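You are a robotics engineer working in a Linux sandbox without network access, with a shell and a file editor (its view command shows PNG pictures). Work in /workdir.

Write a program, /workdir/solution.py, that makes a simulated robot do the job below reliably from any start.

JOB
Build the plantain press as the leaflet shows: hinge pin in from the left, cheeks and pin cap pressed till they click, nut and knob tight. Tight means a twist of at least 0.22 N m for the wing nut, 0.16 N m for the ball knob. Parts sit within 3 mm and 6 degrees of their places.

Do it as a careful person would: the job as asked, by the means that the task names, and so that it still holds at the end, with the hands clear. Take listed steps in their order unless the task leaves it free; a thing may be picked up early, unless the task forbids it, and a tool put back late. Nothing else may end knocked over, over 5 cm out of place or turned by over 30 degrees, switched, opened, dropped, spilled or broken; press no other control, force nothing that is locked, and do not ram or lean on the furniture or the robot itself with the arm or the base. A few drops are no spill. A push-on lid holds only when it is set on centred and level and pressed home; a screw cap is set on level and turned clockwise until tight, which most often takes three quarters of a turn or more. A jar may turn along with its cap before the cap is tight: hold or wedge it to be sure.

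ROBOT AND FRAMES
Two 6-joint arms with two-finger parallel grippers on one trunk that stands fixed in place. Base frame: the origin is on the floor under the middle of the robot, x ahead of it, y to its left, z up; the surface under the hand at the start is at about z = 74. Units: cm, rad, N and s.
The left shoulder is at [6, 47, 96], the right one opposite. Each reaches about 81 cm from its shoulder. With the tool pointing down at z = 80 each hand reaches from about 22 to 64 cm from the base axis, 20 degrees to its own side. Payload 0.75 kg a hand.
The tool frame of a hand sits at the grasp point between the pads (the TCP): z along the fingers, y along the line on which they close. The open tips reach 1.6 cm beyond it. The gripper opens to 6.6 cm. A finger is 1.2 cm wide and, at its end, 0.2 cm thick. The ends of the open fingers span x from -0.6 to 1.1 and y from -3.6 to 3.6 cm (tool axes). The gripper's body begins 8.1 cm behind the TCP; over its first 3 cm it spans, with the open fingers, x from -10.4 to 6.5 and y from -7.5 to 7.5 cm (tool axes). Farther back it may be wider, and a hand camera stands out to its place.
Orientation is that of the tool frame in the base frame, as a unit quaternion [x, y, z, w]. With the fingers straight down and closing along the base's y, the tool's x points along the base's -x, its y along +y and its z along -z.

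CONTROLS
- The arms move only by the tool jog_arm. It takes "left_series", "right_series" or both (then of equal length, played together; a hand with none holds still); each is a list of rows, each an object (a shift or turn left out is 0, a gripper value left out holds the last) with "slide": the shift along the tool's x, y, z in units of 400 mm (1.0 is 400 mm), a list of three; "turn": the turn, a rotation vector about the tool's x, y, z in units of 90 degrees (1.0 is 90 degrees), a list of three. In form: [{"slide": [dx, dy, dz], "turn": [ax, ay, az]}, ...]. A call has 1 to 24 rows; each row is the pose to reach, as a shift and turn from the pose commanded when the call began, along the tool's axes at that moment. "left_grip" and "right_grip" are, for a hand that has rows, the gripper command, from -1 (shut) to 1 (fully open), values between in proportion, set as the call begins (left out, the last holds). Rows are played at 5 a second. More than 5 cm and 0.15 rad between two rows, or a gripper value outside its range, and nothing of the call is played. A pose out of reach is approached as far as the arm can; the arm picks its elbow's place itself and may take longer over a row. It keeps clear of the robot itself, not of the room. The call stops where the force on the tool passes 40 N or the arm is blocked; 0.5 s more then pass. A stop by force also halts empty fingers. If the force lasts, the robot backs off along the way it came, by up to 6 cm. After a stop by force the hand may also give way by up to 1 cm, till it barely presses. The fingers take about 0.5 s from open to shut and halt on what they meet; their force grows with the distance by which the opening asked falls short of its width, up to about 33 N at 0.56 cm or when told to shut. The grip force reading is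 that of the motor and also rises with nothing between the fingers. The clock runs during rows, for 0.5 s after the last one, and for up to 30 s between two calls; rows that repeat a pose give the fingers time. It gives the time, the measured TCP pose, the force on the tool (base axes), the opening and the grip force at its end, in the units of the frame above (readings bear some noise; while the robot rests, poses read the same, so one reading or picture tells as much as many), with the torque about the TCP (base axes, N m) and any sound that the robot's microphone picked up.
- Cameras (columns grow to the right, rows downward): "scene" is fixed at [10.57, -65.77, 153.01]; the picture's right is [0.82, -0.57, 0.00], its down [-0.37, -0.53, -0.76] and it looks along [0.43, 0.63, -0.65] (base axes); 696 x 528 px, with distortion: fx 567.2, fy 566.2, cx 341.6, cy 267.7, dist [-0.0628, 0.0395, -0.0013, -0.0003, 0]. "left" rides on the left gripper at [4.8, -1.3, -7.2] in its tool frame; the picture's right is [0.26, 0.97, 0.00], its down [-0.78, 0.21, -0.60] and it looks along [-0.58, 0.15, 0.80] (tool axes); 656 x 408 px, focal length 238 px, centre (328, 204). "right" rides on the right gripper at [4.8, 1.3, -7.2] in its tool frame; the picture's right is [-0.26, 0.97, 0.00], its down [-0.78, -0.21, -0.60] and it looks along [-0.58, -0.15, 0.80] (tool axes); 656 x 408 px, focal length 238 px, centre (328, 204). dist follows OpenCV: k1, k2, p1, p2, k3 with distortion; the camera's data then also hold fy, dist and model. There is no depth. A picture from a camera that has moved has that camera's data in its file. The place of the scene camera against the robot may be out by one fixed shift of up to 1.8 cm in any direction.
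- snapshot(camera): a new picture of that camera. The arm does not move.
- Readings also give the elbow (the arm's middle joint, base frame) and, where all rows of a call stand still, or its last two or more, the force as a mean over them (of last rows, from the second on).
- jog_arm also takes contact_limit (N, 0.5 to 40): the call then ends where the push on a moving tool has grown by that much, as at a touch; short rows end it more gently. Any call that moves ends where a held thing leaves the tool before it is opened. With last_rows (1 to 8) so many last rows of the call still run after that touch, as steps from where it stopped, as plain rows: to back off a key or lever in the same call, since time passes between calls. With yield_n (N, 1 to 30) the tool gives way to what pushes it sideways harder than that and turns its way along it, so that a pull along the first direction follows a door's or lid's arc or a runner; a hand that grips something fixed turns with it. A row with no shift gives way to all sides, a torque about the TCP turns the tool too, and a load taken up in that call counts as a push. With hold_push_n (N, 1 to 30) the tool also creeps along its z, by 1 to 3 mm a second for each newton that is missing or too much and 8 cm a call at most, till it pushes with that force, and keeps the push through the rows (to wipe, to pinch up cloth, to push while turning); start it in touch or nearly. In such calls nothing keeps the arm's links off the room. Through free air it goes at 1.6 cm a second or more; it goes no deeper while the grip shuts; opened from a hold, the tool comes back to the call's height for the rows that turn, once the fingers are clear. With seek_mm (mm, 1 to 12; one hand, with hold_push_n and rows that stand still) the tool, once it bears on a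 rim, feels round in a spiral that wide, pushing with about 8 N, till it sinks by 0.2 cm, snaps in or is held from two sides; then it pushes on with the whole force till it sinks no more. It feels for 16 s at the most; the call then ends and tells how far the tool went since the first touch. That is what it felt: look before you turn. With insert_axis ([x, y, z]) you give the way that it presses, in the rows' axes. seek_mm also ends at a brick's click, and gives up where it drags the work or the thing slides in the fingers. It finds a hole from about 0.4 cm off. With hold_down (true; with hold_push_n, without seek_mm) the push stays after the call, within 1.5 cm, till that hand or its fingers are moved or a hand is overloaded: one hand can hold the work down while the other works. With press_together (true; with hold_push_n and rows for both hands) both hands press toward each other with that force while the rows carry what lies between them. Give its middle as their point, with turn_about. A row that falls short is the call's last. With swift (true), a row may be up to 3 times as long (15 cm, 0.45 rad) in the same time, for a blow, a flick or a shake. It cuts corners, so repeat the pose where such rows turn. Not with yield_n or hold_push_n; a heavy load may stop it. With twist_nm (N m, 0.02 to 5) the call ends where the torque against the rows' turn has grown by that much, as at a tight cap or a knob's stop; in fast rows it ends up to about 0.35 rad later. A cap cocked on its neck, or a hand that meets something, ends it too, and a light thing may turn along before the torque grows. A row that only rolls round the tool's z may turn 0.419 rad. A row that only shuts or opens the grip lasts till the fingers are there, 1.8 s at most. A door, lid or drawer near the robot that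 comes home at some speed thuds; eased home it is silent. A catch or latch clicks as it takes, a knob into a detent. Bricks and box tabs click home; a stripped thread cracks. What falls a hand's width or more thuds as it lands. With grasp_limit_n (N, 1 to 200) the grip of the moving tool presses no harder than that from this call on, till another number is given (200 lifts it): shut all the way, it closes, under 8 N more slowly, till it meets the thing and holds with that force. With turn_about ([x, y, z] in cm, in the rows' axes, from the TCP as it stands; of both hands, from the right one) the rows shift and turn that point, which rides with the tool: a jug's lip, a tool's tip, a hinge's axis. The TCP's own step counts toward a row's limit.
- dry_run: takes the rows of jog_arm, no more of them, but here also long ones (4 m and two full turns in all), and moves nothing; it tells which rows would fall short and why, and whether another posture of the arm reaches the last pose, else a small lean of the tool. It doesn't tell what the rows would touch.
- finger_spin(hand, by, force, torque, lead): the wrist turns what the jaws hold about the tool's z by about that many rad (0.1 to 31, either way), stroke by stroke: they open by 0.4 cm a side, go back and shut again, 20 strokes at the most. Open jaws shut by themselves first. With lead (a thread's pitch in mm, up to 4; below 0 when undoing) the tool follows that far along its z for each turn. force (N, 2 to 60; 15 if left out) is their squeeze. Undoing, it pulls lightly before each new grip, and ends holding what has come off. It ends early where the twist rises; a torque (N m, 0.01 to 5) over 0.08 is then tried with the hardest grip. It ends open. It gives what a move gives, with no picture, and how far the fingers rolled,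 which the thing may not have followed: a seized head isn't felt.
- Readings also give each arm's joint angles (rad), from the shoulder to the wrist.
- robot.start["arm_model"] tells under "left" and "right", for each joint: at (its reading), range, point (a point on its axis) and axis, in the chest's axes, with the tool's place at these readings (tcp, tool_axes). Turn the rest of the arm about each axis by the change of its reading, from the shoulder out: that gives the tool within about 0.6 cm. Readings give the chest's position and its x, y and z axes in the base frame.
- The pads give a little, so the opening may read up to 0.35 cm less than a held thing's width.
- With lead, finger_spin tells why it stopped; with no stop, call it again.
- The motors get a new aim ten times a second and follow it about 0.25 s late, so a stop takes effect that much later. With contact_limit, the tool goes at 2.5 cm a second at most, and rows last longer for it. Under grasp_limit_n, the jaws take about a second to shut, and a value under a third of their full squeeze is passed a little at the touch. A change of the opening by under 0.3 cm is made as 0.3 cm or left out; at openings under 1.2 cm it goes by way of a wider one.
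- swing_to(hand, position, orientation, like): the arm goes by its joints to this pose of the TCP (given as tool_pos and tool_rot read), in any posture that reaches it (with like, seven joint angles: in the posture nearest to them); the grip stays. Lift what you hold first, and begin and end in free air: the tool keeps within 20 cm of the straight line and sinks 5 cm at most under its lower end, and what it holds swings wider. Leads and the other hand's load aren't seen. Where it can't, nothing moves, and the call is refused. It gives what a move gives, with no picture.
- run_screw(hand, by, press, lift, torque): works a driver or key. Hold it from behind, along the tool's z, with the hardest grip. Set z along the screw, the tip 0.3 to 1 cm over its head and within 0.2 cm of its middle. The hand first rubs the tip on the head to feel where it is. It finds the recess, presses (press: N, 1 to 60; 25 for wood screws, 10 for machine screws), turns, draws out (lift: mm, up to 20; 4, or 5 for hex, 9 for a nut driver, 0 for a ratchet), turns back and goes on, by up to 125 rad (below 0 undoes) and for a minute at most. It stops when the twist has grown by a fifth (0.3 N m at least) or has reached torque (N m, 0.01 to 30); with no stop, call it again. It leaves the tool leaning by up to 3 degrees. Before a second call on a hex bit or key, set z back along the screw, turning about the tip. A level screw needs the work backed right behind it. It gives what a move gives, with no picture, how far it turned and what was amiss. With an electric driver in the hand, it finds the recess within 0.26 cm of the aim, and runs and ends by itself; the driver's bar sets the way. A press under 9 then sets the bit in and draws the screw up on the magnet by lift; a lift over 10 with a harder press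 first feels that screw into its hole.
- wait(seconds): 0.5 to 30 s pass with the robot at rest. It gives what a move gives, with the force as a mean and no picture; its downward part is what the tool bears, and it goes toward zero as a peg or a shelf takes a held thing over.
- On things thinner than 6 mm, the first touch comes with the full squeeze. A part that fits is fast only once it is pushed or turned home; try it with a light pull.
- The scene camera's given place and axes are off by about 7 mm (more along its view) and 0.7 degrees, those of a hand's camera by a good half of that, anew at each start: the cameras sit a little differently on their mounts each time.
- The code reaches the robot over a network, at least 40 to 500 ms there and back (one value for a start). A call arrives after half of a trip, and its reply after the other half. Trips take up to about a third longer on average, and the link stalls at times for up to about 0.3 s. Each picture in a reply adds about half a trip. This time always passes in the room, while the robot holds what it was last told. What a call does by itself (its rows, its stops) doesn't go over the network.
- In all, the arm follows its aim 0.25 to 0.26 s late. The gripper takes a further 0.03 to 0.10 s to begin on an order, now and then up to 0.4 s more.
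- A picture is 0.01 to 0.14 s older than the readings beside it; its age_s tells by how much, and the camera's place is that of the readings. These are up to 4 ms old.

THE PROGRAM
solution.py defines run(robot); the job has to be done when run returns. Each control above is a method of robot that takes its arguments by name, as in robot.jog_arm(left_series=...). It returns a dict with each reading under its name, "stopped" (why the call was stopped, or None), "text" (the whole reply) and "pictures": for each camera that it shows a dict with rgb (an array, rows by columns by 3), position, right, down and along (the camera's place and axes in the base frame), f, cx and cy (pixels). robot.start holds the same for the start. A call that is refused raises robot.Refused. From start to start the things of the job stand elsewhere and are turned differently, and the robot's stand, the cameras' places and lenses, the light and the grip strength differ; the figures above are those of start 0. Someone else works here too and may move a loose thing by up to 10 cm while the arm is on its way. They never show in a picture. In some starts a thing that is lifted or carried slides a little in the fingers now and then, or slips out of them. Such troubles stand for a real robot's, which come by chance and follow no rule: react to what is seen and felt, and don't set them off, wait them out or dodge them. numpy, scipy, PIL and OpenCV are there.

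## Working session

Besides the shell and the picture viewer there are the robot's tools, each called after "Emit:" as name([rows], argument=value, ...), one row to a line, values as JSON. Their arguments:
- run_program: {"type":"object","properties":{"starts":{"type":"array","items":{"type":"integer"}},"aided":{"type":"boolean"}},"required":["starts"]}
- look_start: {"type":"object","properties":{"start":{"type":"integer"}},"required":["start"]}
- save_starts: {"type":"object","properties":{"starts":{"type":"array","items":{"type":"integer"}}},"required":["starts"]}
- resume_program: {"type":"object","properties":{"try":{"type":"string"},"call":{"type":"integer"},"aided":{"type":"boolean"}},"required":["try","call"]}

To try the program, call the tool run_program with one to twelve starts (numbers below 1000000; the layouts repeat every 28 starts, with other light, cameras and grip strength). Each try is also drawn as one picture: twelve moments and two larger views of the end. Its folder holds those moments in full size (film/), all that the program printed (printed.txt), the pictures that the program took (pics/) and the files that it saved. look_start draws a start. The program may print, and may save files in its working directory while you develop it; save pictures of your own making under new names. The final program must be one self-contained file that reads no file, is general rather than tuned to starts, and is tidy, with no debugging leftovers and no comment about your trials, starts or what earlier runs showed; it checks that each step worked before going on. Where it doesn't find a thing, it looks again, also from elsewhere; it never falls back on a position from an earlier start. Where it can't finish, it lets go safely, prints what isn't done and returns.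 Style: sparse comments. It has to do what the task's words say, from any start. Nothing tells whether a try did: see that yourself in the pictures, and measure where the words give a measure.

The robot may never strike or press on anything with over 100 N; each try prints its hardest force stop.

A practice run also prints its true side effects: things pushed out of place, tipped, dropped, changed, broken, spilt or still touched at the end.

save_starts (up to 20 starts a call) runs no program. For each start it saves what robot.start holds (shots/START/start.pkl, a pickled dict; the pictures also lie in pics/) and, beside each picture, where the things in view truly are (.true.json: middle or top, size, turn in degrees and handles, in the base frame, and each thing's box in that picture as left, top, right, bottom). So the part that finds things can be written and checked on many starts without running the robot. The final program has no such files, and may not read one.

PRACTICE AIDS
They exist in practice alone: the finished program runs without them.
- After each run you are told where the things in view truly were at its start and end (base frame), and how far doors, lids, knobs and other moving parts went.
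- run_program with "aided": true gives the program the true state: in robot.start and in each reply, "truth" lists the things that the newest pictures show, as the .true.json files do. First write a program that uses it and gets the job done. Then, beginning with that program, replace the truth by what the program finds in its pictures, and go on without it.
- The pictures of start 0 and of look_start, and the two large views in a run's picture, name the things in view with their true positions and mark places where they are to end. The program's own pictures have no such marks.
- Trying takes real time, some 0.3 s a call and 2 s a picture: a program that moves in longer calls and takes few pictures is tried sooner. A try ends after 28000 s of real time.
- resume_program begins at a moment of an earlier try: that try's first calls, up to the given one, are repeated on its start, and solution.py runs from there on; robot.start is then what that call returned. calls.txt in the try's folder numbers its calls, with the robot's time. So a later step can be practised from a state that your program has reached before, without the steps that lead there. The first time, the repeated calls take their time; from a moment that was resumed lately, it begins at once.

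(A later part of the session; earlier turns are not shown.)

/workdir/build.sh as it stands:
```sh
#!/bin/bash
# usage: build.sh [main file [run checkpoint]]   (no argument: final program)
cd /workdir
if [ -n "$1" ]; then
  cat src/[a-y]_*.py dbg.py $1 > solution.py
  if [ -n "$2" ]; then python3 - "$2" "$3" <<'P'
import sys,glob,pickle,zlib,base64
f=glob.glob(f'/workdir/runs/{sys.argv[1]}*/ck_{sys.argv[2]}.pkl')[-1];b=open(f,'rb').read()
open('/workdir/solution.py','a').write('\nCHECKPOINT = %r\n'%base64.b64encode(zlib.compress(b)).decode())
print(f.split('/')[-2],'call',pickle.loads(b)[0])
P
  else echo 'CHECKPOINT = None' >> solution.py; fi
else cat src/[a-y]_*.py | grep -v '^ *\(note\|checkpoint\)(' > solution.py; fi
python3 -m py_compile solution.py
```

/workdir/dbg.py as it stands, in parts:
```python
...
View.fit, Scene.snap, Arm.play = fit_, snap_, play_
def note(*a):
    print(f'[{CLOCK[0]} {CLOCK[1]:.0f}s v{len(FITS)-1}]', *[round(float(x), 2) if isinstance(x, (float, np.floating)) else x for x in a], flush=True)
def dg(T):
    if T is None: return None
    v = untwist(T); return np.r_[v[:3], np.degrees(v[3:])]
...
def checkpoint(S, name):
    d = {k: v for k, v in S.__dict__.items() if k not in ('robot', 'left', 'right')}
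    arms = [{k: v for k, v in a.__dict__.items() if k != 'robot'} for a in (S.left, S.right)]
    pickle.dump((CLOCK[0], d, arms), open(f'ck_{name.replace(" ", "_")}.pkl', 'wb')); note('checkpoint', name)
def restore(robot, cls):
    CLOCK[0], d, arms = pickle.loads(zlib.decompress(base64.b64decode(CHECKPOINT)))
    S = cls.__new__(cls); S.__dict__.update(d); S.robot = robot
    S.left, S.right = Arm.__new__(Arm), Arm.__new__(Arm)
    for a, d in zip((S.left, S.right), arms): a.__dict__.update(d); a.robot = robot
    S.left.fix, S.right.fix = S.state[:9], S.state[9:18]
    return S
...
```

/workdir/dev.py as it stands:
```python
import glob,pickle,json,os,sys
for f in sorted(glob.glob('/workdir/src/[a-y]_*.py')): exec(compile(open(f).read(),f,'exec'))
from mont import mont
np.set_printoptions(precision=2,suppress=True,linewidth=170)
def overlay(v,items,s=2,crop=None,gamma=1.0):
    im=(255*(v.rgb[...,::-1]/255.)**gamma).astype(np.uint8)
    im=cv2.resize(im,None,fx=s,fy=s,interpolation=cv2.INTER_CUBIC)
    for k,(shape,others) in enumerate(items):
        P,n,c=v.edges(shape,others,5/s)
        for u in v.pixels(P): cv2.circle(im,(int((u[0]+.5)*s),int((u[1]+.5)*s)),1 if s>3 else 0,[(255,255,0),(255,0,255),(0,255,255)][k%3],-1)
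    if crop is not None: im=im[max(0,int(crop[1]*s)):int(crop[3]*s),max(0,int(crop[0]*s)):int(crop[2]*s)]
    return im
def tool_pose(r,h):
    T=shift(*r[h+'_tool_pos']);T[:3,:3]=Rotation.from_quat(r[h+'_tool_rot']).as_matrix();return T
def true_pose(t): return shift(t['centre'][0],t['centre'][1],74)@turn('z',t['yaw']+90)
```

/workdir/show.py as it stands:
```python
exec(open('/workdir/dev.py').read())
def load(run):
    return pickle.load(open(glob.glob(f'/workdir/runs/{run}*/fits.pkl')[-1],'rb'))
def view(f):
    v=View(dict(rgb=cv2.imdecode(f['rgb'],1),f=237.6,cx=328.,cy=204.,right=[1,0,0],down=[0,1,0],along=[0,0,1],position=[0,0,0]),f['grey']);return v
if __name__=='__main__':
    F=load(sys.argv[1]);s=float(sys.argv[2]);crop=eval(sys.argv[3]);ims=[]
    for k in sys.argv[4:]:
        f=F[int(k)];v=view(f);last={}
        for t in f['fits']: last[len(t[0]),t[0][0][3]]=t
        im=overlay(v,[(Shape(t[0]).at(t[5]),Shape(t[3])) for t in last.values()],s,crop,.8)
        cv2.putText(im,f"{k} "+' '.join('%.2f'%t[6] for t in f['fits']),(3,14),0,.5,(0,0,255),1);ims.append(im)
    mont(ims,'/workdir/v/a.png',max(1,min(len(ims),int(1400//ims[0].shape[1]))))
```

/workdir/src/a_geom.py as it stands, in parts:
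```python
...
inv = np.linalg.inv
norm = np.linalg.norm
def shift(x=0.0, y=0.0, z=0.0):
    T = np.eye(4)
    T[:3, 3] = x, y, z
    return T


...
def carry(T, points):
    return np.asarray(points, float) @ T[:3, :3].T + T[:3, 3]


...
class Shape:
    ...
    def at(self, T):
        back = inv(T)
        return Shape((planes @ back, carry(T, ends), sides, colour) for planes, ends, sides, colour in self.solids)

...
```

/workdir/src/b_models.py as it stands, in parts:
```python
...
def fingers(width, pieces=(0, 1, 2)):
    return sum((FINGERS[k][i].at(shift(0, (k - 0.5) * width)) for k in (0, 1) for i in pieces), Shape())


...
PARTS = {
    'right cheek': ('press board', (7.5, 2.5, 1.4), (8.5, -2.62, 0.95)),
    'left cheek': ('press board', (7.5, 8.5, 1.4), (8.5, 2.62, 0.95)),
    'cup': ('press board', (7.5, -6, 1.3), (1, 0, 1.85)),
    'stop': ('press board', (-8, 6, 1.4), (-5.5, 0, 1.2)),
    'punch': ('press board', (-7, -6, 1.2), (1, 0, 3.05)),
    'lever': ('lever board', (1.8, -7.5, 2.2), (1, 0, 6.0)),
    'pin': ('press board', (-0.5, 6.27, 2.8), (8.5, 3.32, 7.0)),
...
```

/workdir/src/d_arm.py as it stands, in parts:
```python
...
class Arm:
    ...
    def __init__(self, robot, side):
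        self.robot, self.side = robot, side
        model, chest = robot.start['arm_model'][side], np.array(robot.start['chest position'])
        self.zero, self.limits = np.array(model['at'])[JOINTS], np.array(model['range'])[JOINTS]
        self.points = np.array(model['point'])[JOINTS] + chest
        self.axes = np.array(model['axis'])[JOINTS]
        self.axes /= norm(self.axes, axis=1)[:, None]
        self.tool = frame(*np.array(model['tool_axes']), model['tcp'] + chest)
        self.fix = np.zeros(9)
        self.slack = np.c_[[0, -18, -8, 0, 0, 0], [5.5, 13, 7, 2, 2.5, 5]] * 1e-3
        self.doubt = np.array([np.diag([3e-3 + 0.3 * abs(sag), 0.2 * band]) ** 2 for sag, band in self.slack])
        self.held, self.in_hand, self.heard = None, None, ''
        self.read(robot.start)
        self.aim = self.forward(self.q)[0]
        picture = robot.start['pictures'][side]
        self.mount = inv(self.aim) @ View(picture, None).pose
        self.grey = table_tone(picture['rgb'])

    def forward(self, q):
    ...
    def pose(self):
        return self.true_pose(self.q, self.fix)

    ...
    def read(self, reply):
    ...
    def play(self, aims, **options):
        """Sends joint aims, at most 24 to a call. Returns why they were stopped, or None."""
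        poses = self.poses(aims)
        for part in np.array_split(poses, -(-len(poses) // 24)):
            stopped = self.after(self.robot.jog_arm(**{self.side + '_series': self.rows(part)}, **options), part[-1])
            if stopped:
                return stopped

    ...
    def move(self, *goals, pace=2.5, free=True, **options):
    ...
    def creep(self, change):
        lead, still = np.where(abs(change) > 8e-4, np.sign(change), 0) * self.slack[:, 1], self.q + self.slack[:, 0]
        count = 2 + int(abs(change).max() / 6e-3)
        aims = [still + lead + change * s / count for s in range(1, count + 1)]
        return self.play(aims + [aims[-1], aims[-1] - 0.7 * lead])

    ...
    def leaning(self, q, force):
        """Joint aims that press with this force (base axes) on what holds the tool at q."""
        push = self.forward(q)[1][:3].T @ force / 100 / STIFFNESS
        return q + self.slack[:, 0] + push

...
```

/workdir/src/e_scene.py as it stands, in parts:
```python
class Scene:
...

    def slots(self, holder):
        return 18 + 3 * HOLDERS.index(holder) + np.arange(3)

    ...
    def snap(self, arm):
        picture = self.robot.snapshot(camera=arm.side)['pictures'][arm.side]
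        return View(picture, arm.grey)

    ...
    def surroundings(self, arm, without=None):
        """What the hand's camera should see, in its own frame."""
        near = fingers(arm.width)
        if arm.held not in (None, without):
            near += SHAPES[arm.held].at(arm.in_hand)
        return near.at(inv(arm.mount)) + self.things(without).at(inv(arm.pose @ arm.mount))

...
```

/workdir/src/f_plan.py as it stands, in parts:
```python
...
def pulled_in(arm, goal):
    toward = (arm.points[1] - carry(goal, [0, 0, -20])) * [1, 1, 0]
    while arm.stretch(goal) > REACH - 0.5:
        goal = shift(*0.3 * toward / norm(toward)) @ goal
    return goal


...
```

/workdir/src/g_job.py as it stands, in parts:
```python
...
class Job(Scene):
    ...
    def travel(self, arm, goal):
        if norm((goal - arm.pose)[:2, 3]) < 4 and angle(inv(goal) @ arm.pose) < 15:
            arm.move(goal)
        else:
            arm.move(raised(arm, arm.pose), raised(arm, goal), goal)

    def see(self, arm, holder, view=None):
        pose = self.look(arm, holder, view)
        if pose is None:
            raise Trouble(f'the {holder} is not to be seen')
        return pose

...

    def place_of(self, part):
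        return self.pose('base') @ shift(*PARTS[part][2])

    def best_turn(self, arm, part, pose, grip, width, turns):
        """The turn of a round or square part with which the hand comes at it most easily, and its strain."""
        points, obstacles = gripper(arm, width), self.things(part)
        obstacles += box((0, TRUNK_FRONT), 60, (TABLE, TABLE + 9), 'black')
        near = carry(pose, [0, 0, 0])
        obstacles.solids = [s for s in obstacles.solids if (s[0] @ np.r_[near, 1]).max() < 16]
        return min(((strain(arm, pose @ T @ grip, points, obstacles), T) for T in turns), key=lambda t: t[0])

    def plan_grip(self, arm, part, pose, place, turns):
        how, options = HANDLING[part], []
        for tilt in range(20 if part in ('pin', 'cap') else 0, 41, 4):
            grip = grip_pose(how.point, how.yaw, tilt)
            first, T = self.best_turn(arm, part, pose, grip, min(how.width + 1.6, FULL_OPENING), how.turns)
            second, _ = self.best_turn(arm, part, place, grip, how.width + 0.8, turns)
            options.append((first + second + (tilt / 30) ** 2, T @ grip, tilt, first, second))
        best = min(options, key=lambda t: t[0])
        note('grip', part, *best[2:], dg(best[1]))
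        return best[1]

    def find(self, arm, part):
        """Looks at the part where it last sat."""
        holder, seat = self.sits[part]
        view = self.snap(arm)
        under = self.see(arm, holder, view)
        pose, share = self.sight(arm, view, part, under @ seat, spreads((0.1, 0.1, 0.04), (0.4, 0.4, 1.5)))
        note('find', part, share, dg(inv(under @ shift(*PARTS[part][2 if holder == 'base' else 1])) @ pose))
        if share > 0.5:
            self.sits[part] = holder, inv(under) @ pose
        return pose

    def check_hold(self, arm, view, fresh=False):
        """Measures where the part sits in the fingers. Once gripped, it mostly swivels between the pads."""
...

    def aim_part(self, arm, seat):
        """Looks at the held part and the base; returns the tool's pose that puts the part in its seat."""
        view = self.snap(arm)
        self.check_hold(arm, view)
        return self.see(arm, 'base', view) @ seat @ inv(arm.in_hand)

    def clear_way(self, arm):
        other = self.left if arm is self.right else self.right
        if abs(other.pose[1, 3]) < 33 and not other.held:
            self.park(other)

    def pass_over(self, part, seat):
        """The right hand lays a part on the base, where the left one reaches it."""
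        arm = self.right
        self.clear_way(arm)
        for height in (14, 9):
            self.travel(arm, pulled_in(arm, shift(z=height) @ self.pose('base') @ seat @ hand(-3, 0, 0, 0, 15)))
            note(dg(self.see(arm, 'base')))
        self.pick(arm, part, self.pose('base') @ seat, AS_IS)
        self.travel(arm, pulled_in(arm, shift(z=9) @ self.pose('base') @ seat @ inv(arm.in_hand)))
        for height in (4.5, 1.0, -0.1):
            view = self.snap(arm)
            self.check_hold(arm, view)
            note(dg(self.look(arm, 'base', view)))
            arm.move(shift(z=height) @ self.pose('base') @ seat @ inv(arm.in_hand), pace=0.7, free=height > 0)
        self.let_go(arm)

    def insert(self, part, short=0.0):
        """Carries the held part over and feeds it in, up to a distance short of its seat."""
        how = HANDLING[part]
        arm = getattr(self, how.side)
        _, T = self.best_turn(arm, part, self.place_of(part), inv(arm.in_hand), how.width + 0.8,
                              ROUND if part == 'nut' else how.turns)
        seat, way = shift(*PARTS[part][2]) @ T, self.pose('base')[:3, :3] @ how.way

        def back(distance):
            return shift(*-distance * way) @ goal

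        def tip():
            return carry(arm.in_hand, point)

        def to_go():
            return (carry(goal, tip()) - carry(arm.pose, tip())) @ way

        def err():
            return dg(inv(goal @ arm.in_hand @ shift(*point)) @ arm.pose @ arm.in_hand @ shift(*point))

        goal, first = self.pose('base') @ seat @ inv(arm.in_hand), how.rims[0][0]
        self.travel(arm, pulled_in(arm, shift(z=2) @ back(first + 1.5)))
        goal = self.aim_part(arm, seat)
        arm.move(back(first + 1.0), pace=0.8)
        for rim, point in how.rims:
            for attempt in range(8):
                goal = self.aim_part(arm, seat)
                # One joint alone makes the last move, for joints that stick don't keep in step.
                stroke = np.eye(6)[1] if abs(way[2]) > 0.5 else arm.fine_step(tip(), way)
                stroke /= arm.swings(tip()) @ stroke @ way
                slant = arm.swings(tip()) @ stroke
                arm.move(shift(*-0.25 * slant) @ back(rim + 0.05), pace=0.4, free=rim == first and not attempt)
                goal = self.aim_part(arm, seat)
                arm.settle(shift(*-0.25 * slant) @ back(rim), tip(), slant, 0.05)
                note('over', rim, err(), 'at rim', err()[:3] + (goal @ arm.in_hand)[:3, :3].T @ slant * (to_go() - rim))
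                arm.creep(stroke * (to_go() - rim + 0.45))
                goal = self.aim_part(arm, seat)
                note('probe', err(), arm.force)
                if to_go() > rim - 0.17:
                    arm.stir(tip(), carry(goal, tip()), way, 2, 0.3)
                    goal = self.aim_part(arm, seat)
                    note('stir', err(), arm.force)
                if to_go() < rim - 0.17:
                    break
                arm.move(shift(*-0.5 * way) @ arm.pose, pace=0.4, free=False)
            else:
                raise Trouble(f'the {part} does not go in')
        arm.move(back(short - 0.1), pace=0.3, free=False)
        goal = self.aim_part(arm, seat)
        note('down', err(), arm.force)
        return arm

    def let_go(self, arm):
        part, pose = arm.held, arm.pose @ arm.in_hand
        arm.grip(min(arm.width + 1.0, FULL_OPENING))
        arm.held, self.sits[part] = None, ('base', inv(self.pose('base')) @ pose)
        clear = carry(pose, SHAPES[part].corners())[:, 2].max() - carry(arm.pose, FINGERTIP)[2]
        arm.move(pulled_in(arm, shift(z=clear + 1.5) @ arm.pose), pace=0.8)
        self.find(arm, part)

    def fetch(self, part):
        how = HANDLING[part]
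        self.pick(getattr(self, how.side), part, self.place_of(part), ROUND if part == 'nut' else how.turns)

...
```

Emit:
resume_program(try="031_start0", call=272)

```text
start 0: the program ran to its end; ended at 595 s after 62 calls; force stops 0; side effects: press pin is still touched; picture: runs/032_start0/film.png
truly, at the start (base frame, cm): press base middle [58.1, 11.1, 75.2], turned -87.0 degrees; lever stop middle [44.3, 41.8, 77.7], turned -89.0 degrees; cup mould middle [60.1, 30.2, 76.6], turned -89.0 degrees; punch middle [45.6, 29.9, 78.8], turned -89.0 degrees; press lever middle [48.5, -17.2, 78.1], turned -92.0 degrees; hinge pin middle [51.8, 38.9, 76.8], turned 1.0 degrees; thick washer middle [41.1, -8.4, 76.3], turned -92.0 degrees; hinge cheek middle [59.8, 44.7, 79.4], turned -89.0 degrees; hinge cheek middle [59.9, 38.7, 79.4], turned -89.0 degrees; pin cap middle [41.3, -1.9, 76.2], turned -2.0 degrees; wing nut middle [49.3, -3.7, 76.3], turned -92.0 degrees; ball knob middle [56.7, -5.4, 77.7], turned -92.0 degrees; press board middle [52.5, 36.0, 75.4], turned -89.0 degrees; lever board middle [49.1, -9.7, 75.4], turned -92.0 degrees
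truly, at the end (base frame, cm): press base middle [37.1, 10.7, 75.2], turned -89.0 degrees; lever stop middle [31.6, 10.6, 77.5], turned -149.0 degrees; cup mould middle [38.1, 10.6, 77.1], turned -109.0 degrees; punch middle [38.1, 10.7, 80.5], turned -179.0 degrees; press lever middle [35.9, 10.7, 81.8], turned -90.0 degrees; hinge pin middle [45.6, 11.0, 81.0], turned -175.0 degrees; thick washer middle [41.1, -8.4, 76.3], turned -92.0 degrees; hinge cheek middle [45.5, 13.4, 79.0], turned -90.0 degrees; hinge cheek middle [45.6, 8.2, 79.0], turned -89.0 degrees; pin cap middle [41.3, -1.9, 76.2], turned -2.0 degrees; wing nut middle [49.3, -3.7, 76.3], turned -92.0 degrees; press board middle [52.3, 36.0, 75.4], turned -89.0 degrees; lever board middle [49.1, -9.7, 75.4], turned -92.0 degrees
[272 0s v-1] grip pin 20 1.44 5.36 [ -0.     0.9    1.14 116.4  116.4  -20.53]
[276 498s v0] find pin 0.84 [-0.03 -0.03 -0.01  0.16  0.02  0.49]
[278 500s v1] find pin 0.69 [-0.04 -0.04 -0.01  0.3   0.02  0.25]
[282 506s v2] find pin 0.74 [-0.05 -0.03 -0.01  0.39  0.02  0.15]
[282 506s v2] at grip [-0.03 -0.03 -0.01  0.1  -0.2  -0.52]
[283 509s v2] width 1.67
[285 512s v3] hold 0.81 2 1.67 [ 0.01  0.03 -0.    0.9   0.4  -0.3 ]
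[285 512s v3] checkpoint got pin
[287 518s v4] hold 1.0 1 1.67 [ 0.    0.01  0.03 -0.92  0.    0.21]
[289 520s v5] hold 1.0 1 1.67 [-0.    0.01  0.    0.08  0.01  0.12]
[291 523s v6] hold 1.0 1 1.67 [-0.    0.    0.    0.14  0.02  0.11]
[292 525s v6] over 7.9 [-0.    8.13 -0.03  0.29  0.06  0.06] at rim [-0.    7.9  -0.03]
[294 528s v7] hold 1.0 1 1.67 [ 0.    0.    0.01 -0.9  -0.01  0.17]
[294 528s v7] probe [ 0.13  7.56  0.11 -2.4   0.9   1.08] [ 0.5 -0.4 -0.3]
[295 528s v8] hold 1.0 1 1.67 [-0.    0.   -0.    0.   -0.    0.13]
[297 531s v9] hold 0.99 1 1.67 [-0.    0.01  0.01 -0.29 -0.    0.15]
[303 541s v9] over 6.4 [ 0.03  6.66  0.01 -0.03  0.17  0.27] at rim [0.03 6.4  0.01]
[305 544s v10] hold 0.99 1 1.67 [ 0.01  0.02  0.02 -0.64  0.    0.15]
[305 544s v10] probe [ 0.17  6.06  0.17 -2.75  0.99  1.6 ] [0.3 0.5 0.4]
[306 544s v11] hold 0.99 1 1.67 [ 0.    0.01  0.    0.12 -0.    0.06]
[308 548s v12] hold 0.95 1 1.67 [ 0.01 -0.01  0.   -0.29  0.    0.01]
[314 559s v12] over 2.7 [ 0.05  3.04  0.13 -0.61  1.1   0.71] at rim [0.05 2.7  0.13]
[316 562s v13] hold 0.93 1 1.67 [ 0.01 -0.01 -0.01  0.45  0.    0.09]
[316 562s v13] probe [ 0.19  2.81  0.22 -1.64  2.15  1.7 ] [-4.7  4.4  3.2]
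[318 568s v14] hold 0.94 1 1.67 [ 0.01 -0.01 -0.02  0.94 -0.    0.13]
[318 568s v14] stir [ 0.2   2.72  0.19 -1.05  2.05  1.88] [-0.7  3.6  0.2]
[320 570s v15] hold 0.95 1 1.67 [ 0.   -0.01 -0.01  0.47 -0.    0.08]
[322 572s v16] hold 0.95 1 1.67 [ 0.   -0.01 -0.01  0.15 -0.    0.09]
[328 582s v16] over 2.7 [ 0.04  2.96  0.08 -0.17  0.13  0.49] at rim [0.05 2.7  0.08]
[330 585s v17] hold 0.96 1 1.67 [-0.   -0.   -0.01  0.92 -0.01  0.04]
[330 585s v17] probe [ 0.16  2.75  0.09 -0.88  1.34  1.26] [-5.1  4.   3.1]
[332 591s v18] hold 0.94 1 1.67 [ 0.01  0.01 -0.    1.   -0.01  0.14]
[332 591s v18] stir [ 0.1   2.27  0.1  -0.36  0.96  1.36] [ 1.4  1.2 -2.6]
[334 595s v19] hold 0.72 7 1.67 [-0.   -0.   -0.02  0.84 -0.01  0.  ]
[334 595s v19] down [ 0.06  0.36 -0.07  1.39  0.55  0.38] [-5.7  4.8  3.1]
[334 595s v19] checkpoint pin
```

```bash
cd /workdir && python3 show.py 032 3 "(220,60,440,260)" 0 2 6 9 12 19
```

```text
(no output)
```

View /workdir/v/a.png

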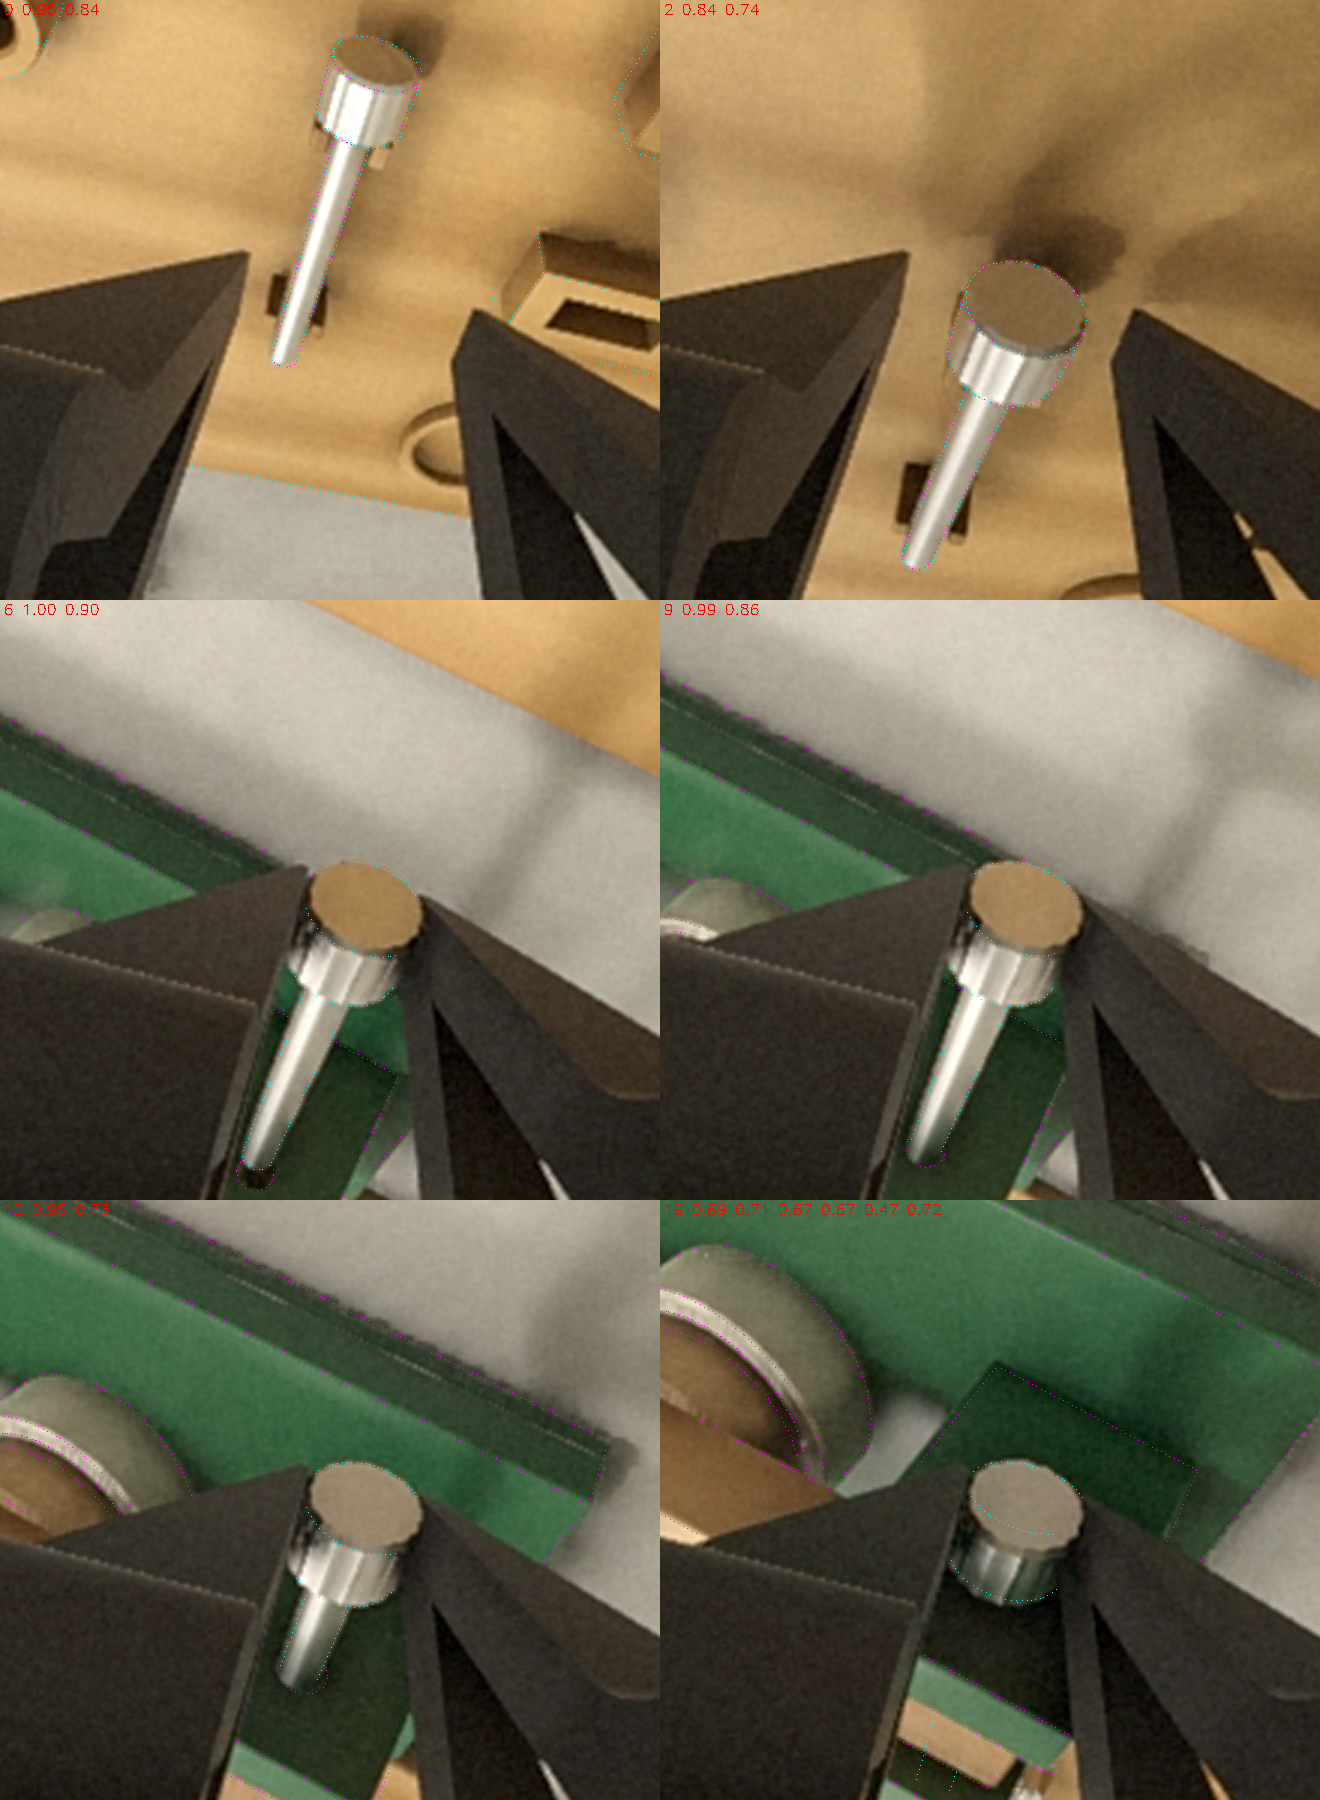

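```bash
cd /workdir && ls runs/032_start0/film/ | head -20; python3 - <<'P'
import cv2,glob,numpy as np
f=sorted(glob.glob('/workdir/runs/032_start0/film/*'))
g=sorted(glob.glob('/workdir/runs/030_start0/film/*'))
a=cv2.imread(f[-3]);b=cv2.imread('/workdir/start0/pics/000_scene.png')
print(a.shape,b.shape)
import pickle
b=pickle.load(open('/workdir/shots/0/start.pkl','rb'))['pictures']['scene']['rgb'][...,::-1]
G=lambda x:(255*(x/255.)**.6).astype(np.uint8)
cv2.imwrite('/workdir/v/a.png',np.hstack([cv2.resize(G(a),(696,528)),G(b)]))
P
```

```text
00_338s.png
01_357s.png
02_379s.png
03_402s.png
04_424s.png
05_447s.png
06_471s.png
07_498s.png
08_525s.png
09_554s.png
10_585s.png
11_595s.png
(400, 640, 3) (528, 696, 3)
```

View /workdir/v/a.png

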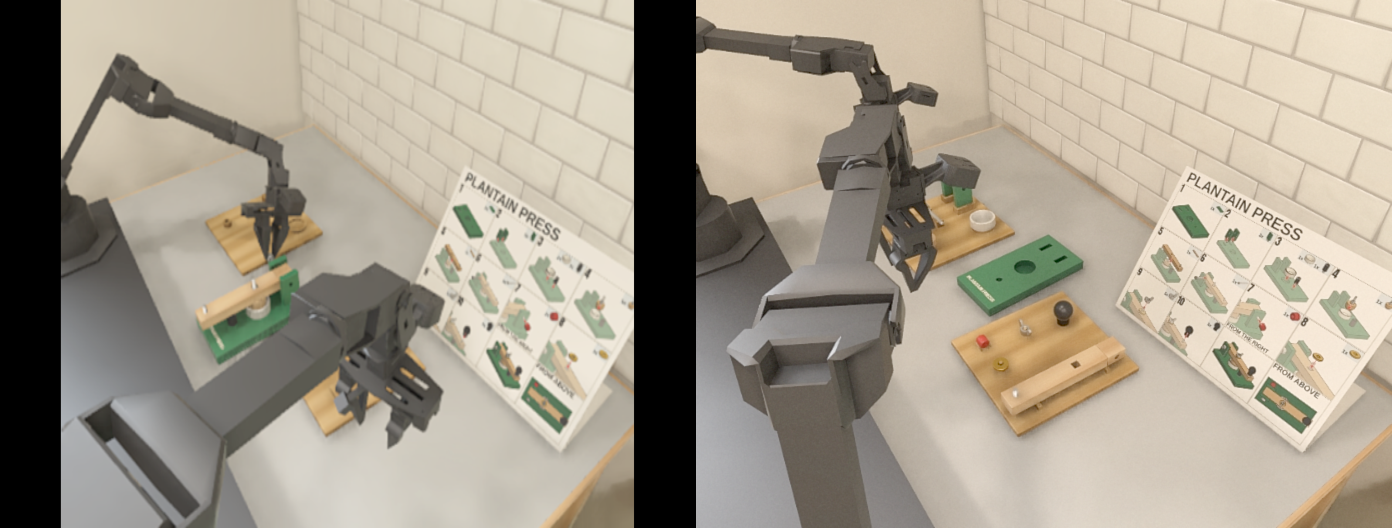

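```bash
cd /workdir && python3 - <<'P'
s=open('src/b_models.py').read()
s=s.rstrip('\n')+'''
# Part: the part that it goes onto, and where on that one.
HOSTS = {'cap': ('pin', (0, -6.64, 0)), 'washer': ('punch', (0, 0, 5.2)), 'nut': ('punch', (0, 0, 5.7)),
         'knob': ('lever', (-11.8, 0, 2.2))}

'''
s=s.replace("(1, 0, 6.0)","(1, 0, 6.03)")
open('src/b_models.py','w').write(s)

s=open('src/e_scene.py').read()
s=s.replace('''        near = fingers(arm.width)
''','''        near, other = fingers(arm.width), self.other(arm)
        if norm((other.pose - arm.pose)[:3, 3]) < 25:
            near += fingers(other.width).at(inv(arm.pose) @ other.pose)
''')
s=s.replace('''    def slots(self, holder):''','''    def other(self, arm):
        return self.left if arm is self.right else self.right

    def slots(self, holder):''')
open('src/e_scene.py','w').write(s)

s=open('src/g_job.py').read()
s=s.replace('''    def place_of(self, part):
        return self.pose('base') @ shift(*PARTS[part][2])
''','''    def seat_of(self, part):
        if part in HOSTS:
            host, point = HOSTS[part]
            return shift(*carry(self.sits[host][1], point))
        return shift(*PARTS[part][2])

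    def place_of(self, part):
        return self.pose('base') @ self.seat_of(part)
''')
s=s.replace("range(20 if part in ('pin', 'cap') else 0, 41, 4)","range({'pin': 32, 'cap': 36}.get(part, 0), 45, 4)")
s=s.replace('''    def find(self, arm, part):
        """Looks at the part where it last sat."""
        holder, seat = self.sits[part]
        view = self.snap(arm)
''','''    def find(self, arm, part, view=None):
        """Looks at the part where it last sat."""
        holder, seat = self.sits[part]
        view = view or self.snap(arm)
''')
s=s.replace('''        other = self.left if arm is self.right else self.right
        if abs(other.pose[1, 3]) < 33 and not other.held:
''','''        other = self.other(arm)
        if abs(other.pose[1, 3]) < 33 and not other.busy:
''')
s=s.replace('''    def aim_part(self, arm, seat):
        """Looks at the held part and the base; returns the tool's pose that puts the part in its seat."""
        view = self.snap(arm)
        self.check_hold(arm, view)
        return self.see(arm, 'base', view) @ seat @ inv(arm.in_hand)
''','''    def aim_part(self, arm, turned, afresh=False):
        """Looks at the held part and the base; returns the tool's pose that puts the part in its seat."""
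        view = self.snap(arm)
        self.check_hold(arm, view)
        if afresh and arm.held in HOSTS:
            self.find(arm, HOSTS[arm.held][0], view)
        return self.see(arm, 'base', view) @ self.seat_of(arm.held) @ turned @ inv(arm.in_hand)
''')
a=s.index("        _, T = self.best_turn(arm, part, self.place_of(part), inv(arm.in_hand)");b=s.index("    def let_go(")
body=s[a:b]
body=body.replace("_, T = self","_, turned = self").replace("seat, way = shift(*PARTS[part][2]) @ T, self.pose('base')[:3, :3] @ how.way","way = self.pose('base')[:3, :3] @ how.way")
body=body.replace("self.pose('base') @ seat @ inv","self.place_of(part) @ turned @ inv").replace("self.aim_part(arm, seat)","self.aim_part(arm, turned)")
body=body.replace('''        self.travel(arm, pulled_in(arm, shift(z=2) @ back(first + 1.5)))
        goal = self.aim_part(arm, turned)
        arm.move(back(first + 1.0), pace=0.8)
''','''        self.travel(arm, pulled_in(arm, shift(z=2) @ back(first + 2.5)))
        goal = self.aim_part(arm, turned, True)
        arm.move(back(first + 1.5), pace=0.8)
        goal = self.aim_part(arm, turned, True)
''')
body=body.replace('''            for attempt in range(8):
                goal = self.aim_part(arm, turned)
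''','''            for attempt in range(8):
''')
body=body.replace('''                arm.creep(stroke * (to_go() - rim + 0.45))
''','''                if abs(way[2]) > 0.5 or rim == first:
                    arm.creep(stroke * (to_go() - rim + 0.45))
                else:
                    arm.move(back(rim - 0.55), pace=0.2, free=False)
''')
body=body.replace('''                arm.move(shift(*-0.5 * way) @ arm.pose, pace=0.4, free=False)
''','''                arm.move(shift(*-0.5 * way) @ arm.pose, pace=0.4, free=False)
                goal = self.aim_part(arm, turned)
''')
s=s[:a]+body+s[b:]
s=s.rstrip('\n')+'''

    def press_cap(self):
        way = self.pose('base')[:3, 1]
        left, right = self.left, self.right
        start, right.heard = (left.q, right.q), ''
        for force in range(6, 40, 3):
            for arm, q, push in ((left, start[0], -force - 2), (right, start[1], force)):
                p = arm.pose
                stopped = arm.play([arm.leaning(q, k * push * way) for k in (0.9, 1, 1)])
                note(arm.side, force, arm.force, (arm.pose - p)[:3, 3], norm((arm.aim - arm.forward(arm.q)[0])[:3, 3]))
                if stopped:
                    break
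            if stopped or 'snap' in left.heard + right.heard:
                break
        for arm, q in ((right, start[1]), (left, start[0])):
            arm.play([arm.leaning(q, 5 * way * (1 if arm is right else -1))] * 2)
        for arm in (right, left):
            arm.play([arm.q + arm.slack[:, 0]] * 2)
'''
open('src/g_job.py','w').write(s)
s=open('src/d_arm.py').read()
s=s.replace("self.held, self.in_hand, self.heard = None, None, ''","self.held, self.in_hand, self.busy, self.heard = None, None, False, ''")
open('src/d_arm.py','w').write(s)
P
cat > m3.py <<'P'
def main(robot):
    S=restore(robot,Job);p='pin';S.left.busy=S.right.busy=False
    S.fetch(p);checkpoint(S,'got '+p);arm=S.insert(p)
    way=-S.pose('base')[:3,1];q=arm.q
    arm.play([arm.leaning(q,k*way) for k in (3,6,9,9,9)]);arm.play([arm.leaning(arm.q,2*way)]*3)
    goal=S.aim_part(arm,np.eye(4));T=inv(S.see(arm,'base'))@arm.pose@arm.in_hand;note(dg(T))
    S.sits['pin']='base',shift(*PARTS['pin'][2]);arm.held=None;arm.busy=True;arm.heard=''
    checkpoint(S,p)
    p='cap'
    S.fetch(p);checkpoint(S,'got '+p);arm=S.insert(p,.5);checkpoint(S,'cap on')
    S.press_cap()
    S.aim_part(arm,np.eye(4));note(dg(inv(S.see(arm,'base'))@arm.pose@arm.in_hand))
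    checkpoint(S,'cap pressed')
P
sed -i "s/^def note(\*a):/QUIET = ['hold', 'calibrate']\nSHOWN = []\ndef note(*a):\n    line = ' '.join([f'[{CLOCK[0]} {CLOCK[1]:.0f}s v{len(FITS)-1}]'] + [str(round(float(x), 2) if isinstance(x, (float, np.floating)) else x) for x in a])\n    open('notes.txt', 'a').write(line + '\\\\n')\n    if not (a \&\& isinstance(a[0], str) \&\& a[0] in QUIET): print(line, flush=True)\ndef old_note(*a):/; " dbg.py && sed -i 's/&&/and/g' dbg.py && python3 - <<'P'
s=open('/workdir/dbg.py').read()
a=s.index('def old_note');b=s.index('def dg(')
open('/workdir/dbg.py','w').write(s[:a]+s[b:])
P
./build.sh m3.py 031 lever
```

```text
031_start0 call 272
```

Emit:
resume_program(try="031_start0", call=272)

```text
start 0: the program ran to its end; ended at 671 s after 106 calls; force stops 0; side effects: press pin is still touched; picture: runs/033_start0/film.png
truly, at the start (base frame, cm): press base middle [58.1, 11.1, 75.2], turned -87.0 degrees; lever stop middle [44.3, 41.8, 77.7], turned -89.0 degrees; cup mould middle [60.1, 30.2, 76.6], turned -89.0 degrees; punch middle [45.6, 29.9, 78.8], turned -89.0 degrees; press lever middle [48.5, -17.2, 78.1], turned -92.0 degrees; hinge pin middle [51.8, 38.9, 76.8], turned 1.0 degrees; thick washer middle [41.1, -8.4, 76.3], turned -92.0 degrees; hinge cheek middle [59.8, 44.7, 79.4], turned -89.0 degrees; hinge cheek middle [59.9, 38.7, 79.4], turned -89.0 degrees; pin cap middle [41.3, -1.9, 76.2], turned -2.0 degrees; wing nut middle [49.3, -3.7, 76.3], turned -92.0 degrees; ball knob middle [56.7, -5.4, 77.7], turned -92.0 degrees; press board middle [52.5, 36.0, 75.4], turned -89.0 degrees; lever board middle [49.1, -9.7, 75.4], turned -92.0 degrees
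truly, at the end (base frame, cm): press base middle [37.1, 10.7, 75.2], turned -89.0 degrees; lever stop middle [31.6, 10.6, 77.5], turned -149.0 degrees; cup mould middle [38.1, 10.6, 77.1], turned -109.0 degrees; punch middle [38.0, 10.7, 80.5], turned -179.0 degrees; press lever middle [35.9, 10.7, 81.8], turned -89.0 degrees; hinge pin middle [45.3, 19.2, 80.4], turned 168.0 degrees; thick washer middle [41.1, -8.4, 76.3], turned -92.0 degrees; hinge cheek middle [45.5, 13.4, 79.0], turned -90.0 degrees; hinge cheek middle [45.6, 8.2, 79.0], turned -89.0 degrees; pin cap middle [41.3, -1.9, 76.2], turned -2.0 degrees; wing nut middle [49.3, -3.7, 76.3], turned -92.0 degrees; ball knob middle [56.7, -5.4, 77.7], turned -92.0 degrees; press board middle [52.3, 36.0, 75.4], turned -89.0 degrees; lever board middle [49.1, -9.7, 75.4], turned -92.0 degrees
5s v2] find pin 0.9 [-0.05 -0.1   0.01  0.36  0.02  0.26]
[281 505s v2] at grip [ 0.12  0.05  0.01 -0.75  0.25 -0.04]
[282 507s v2] width 1.67
[284 511s v3] checkpoint got pin
[291 524s v6] over 7.9 [-0.01  8.13  0.01 -0.73  0.5   0.07] at rim [-0.01  7.9   0.01]
[293 527s v7] probe [ 0.16  7.96  0.03 -2.17  1.48  0.57] [-3.7  2.7 -0.7]
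[295 533s v8] stir [ 0.01  7.95 -0.02 -1.49  1.81  0.33] [-3.9  5.7  0.2]
[304 545s v10] over 7.9 [-0.01  8.13 -0.02  0.03  0.05 -0.02] at rim [-0.01  7.9  -0.02]
[306 548s v11] probe [ 0.18  7.98 -0.13 -1.25  1.45  0.52] [-4.7  1.4 -0.7]
[308 554s v12] stir [ 0.14  7.97 -0.04 -1.45  1.42  0.37] [-1.4  5.  -0.5]
[315 564s v14] over 7.9 [-0.    8.12 -0.03  0.16  0.19  0.  ] at rim [-0.    7.9  -0.02]
[317 566s v15] probe [ 0.18  7.98 -0.23 -1.52  1.77  0.55] [0.1 3.7 0.2]
[319 572s v16] stir [ 0.22  7.98 -0.11 -1.55  1.38  0.37] [ 2.6  3.9 -0.5]
[327 583s v18] over 7.9 [ 0.01  8.15 -0.04  0.09  0.06 -0.24] at rim [ 0.01  7.9  -0.04]
[329 586s v19] probe [ 0.18  7.99 -0.2  -1.74  1.6   0.39] [-5.1  4.1 -1.2]
[331 592s v20] stir [ 0.18  7.96 -0.15 -1.3   1.57  0.37] [-2.9  5.1 -0.8]
[339 604s v22] over 7.9 [-0.    8.16 -0.01 -0.14  0.13 -0.14] at rim [-0.    7.9  -0.01]
[341 607s v23] probe [ 0.09  7.97 -0.32 -1.45  1.71  0.24] [-3.2  3.8 -0.5]
[343 612s v24] stir [ 0.33  7.95 -0.27 -0.43  1.15  0.41] [ 1.4  3.8 -0.7]
[353 627s v26] over 7.9 [ 0.04  8.19 -0.06  0.53  0.08 -0.06] at rim [ 0.04  7.9  -0.05]
[355 630s v27] probe [ 0.19  7.97 -0.33 -1.23  2.01  0.45] [-3.5  1.4 -1.9]
[357 636s v28] stir [ 0.27  7.97 -0.29 -0.06  1.73  0.4 ] [-0.9  5.4 -0.7]
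[363 644s v30] over 7.9 [-0.06  8.11 -0.   -0.06  0.14 -0.11] at rim [-0.06  7.9  -0.  ]
[365 647s v31] probe [ 0.16  7.98 -0.15 -0.65  1.3   0.36] [-2.1  3.2  0. ]
[367 653s v32] stir [ 0.27  7.97 -0.1   0.09  0.88  0.28] [-2.8  5.1 -1.3]
[372 659s v34] over 7.9 [-0.05  8.16  0.01 -0.01  0.1  -0.22] at rim [-0.05  7.9   0.01]
[374 662s v35] probe [ 0.03  8.01 -0.2  -1.65  2.07  0.12] [-3.4  3.7 -0.4]
[376 668s v36] stir [ 0.03  8.03 -0.06 -1.76  1.81 -0.02] [ 2.1  2.6 -1.7]
Traceback (most recent call last):
  File "solution.py", line 1115, in run
    try: main(Spy(robot))
         ~~~~^^^^^^^^^^^^
  File "solution.py", line 1120, in main
    S.fetch(p);checkpoint(S,'got '+p);arm=S.insert(p)
                                          ~~~~~~~~^^^
  File "solution.py", line 1010, in insert
    raise Trouble(f'the {part} does not go in')
<run_path>.Trouble: the pin does not go in
```

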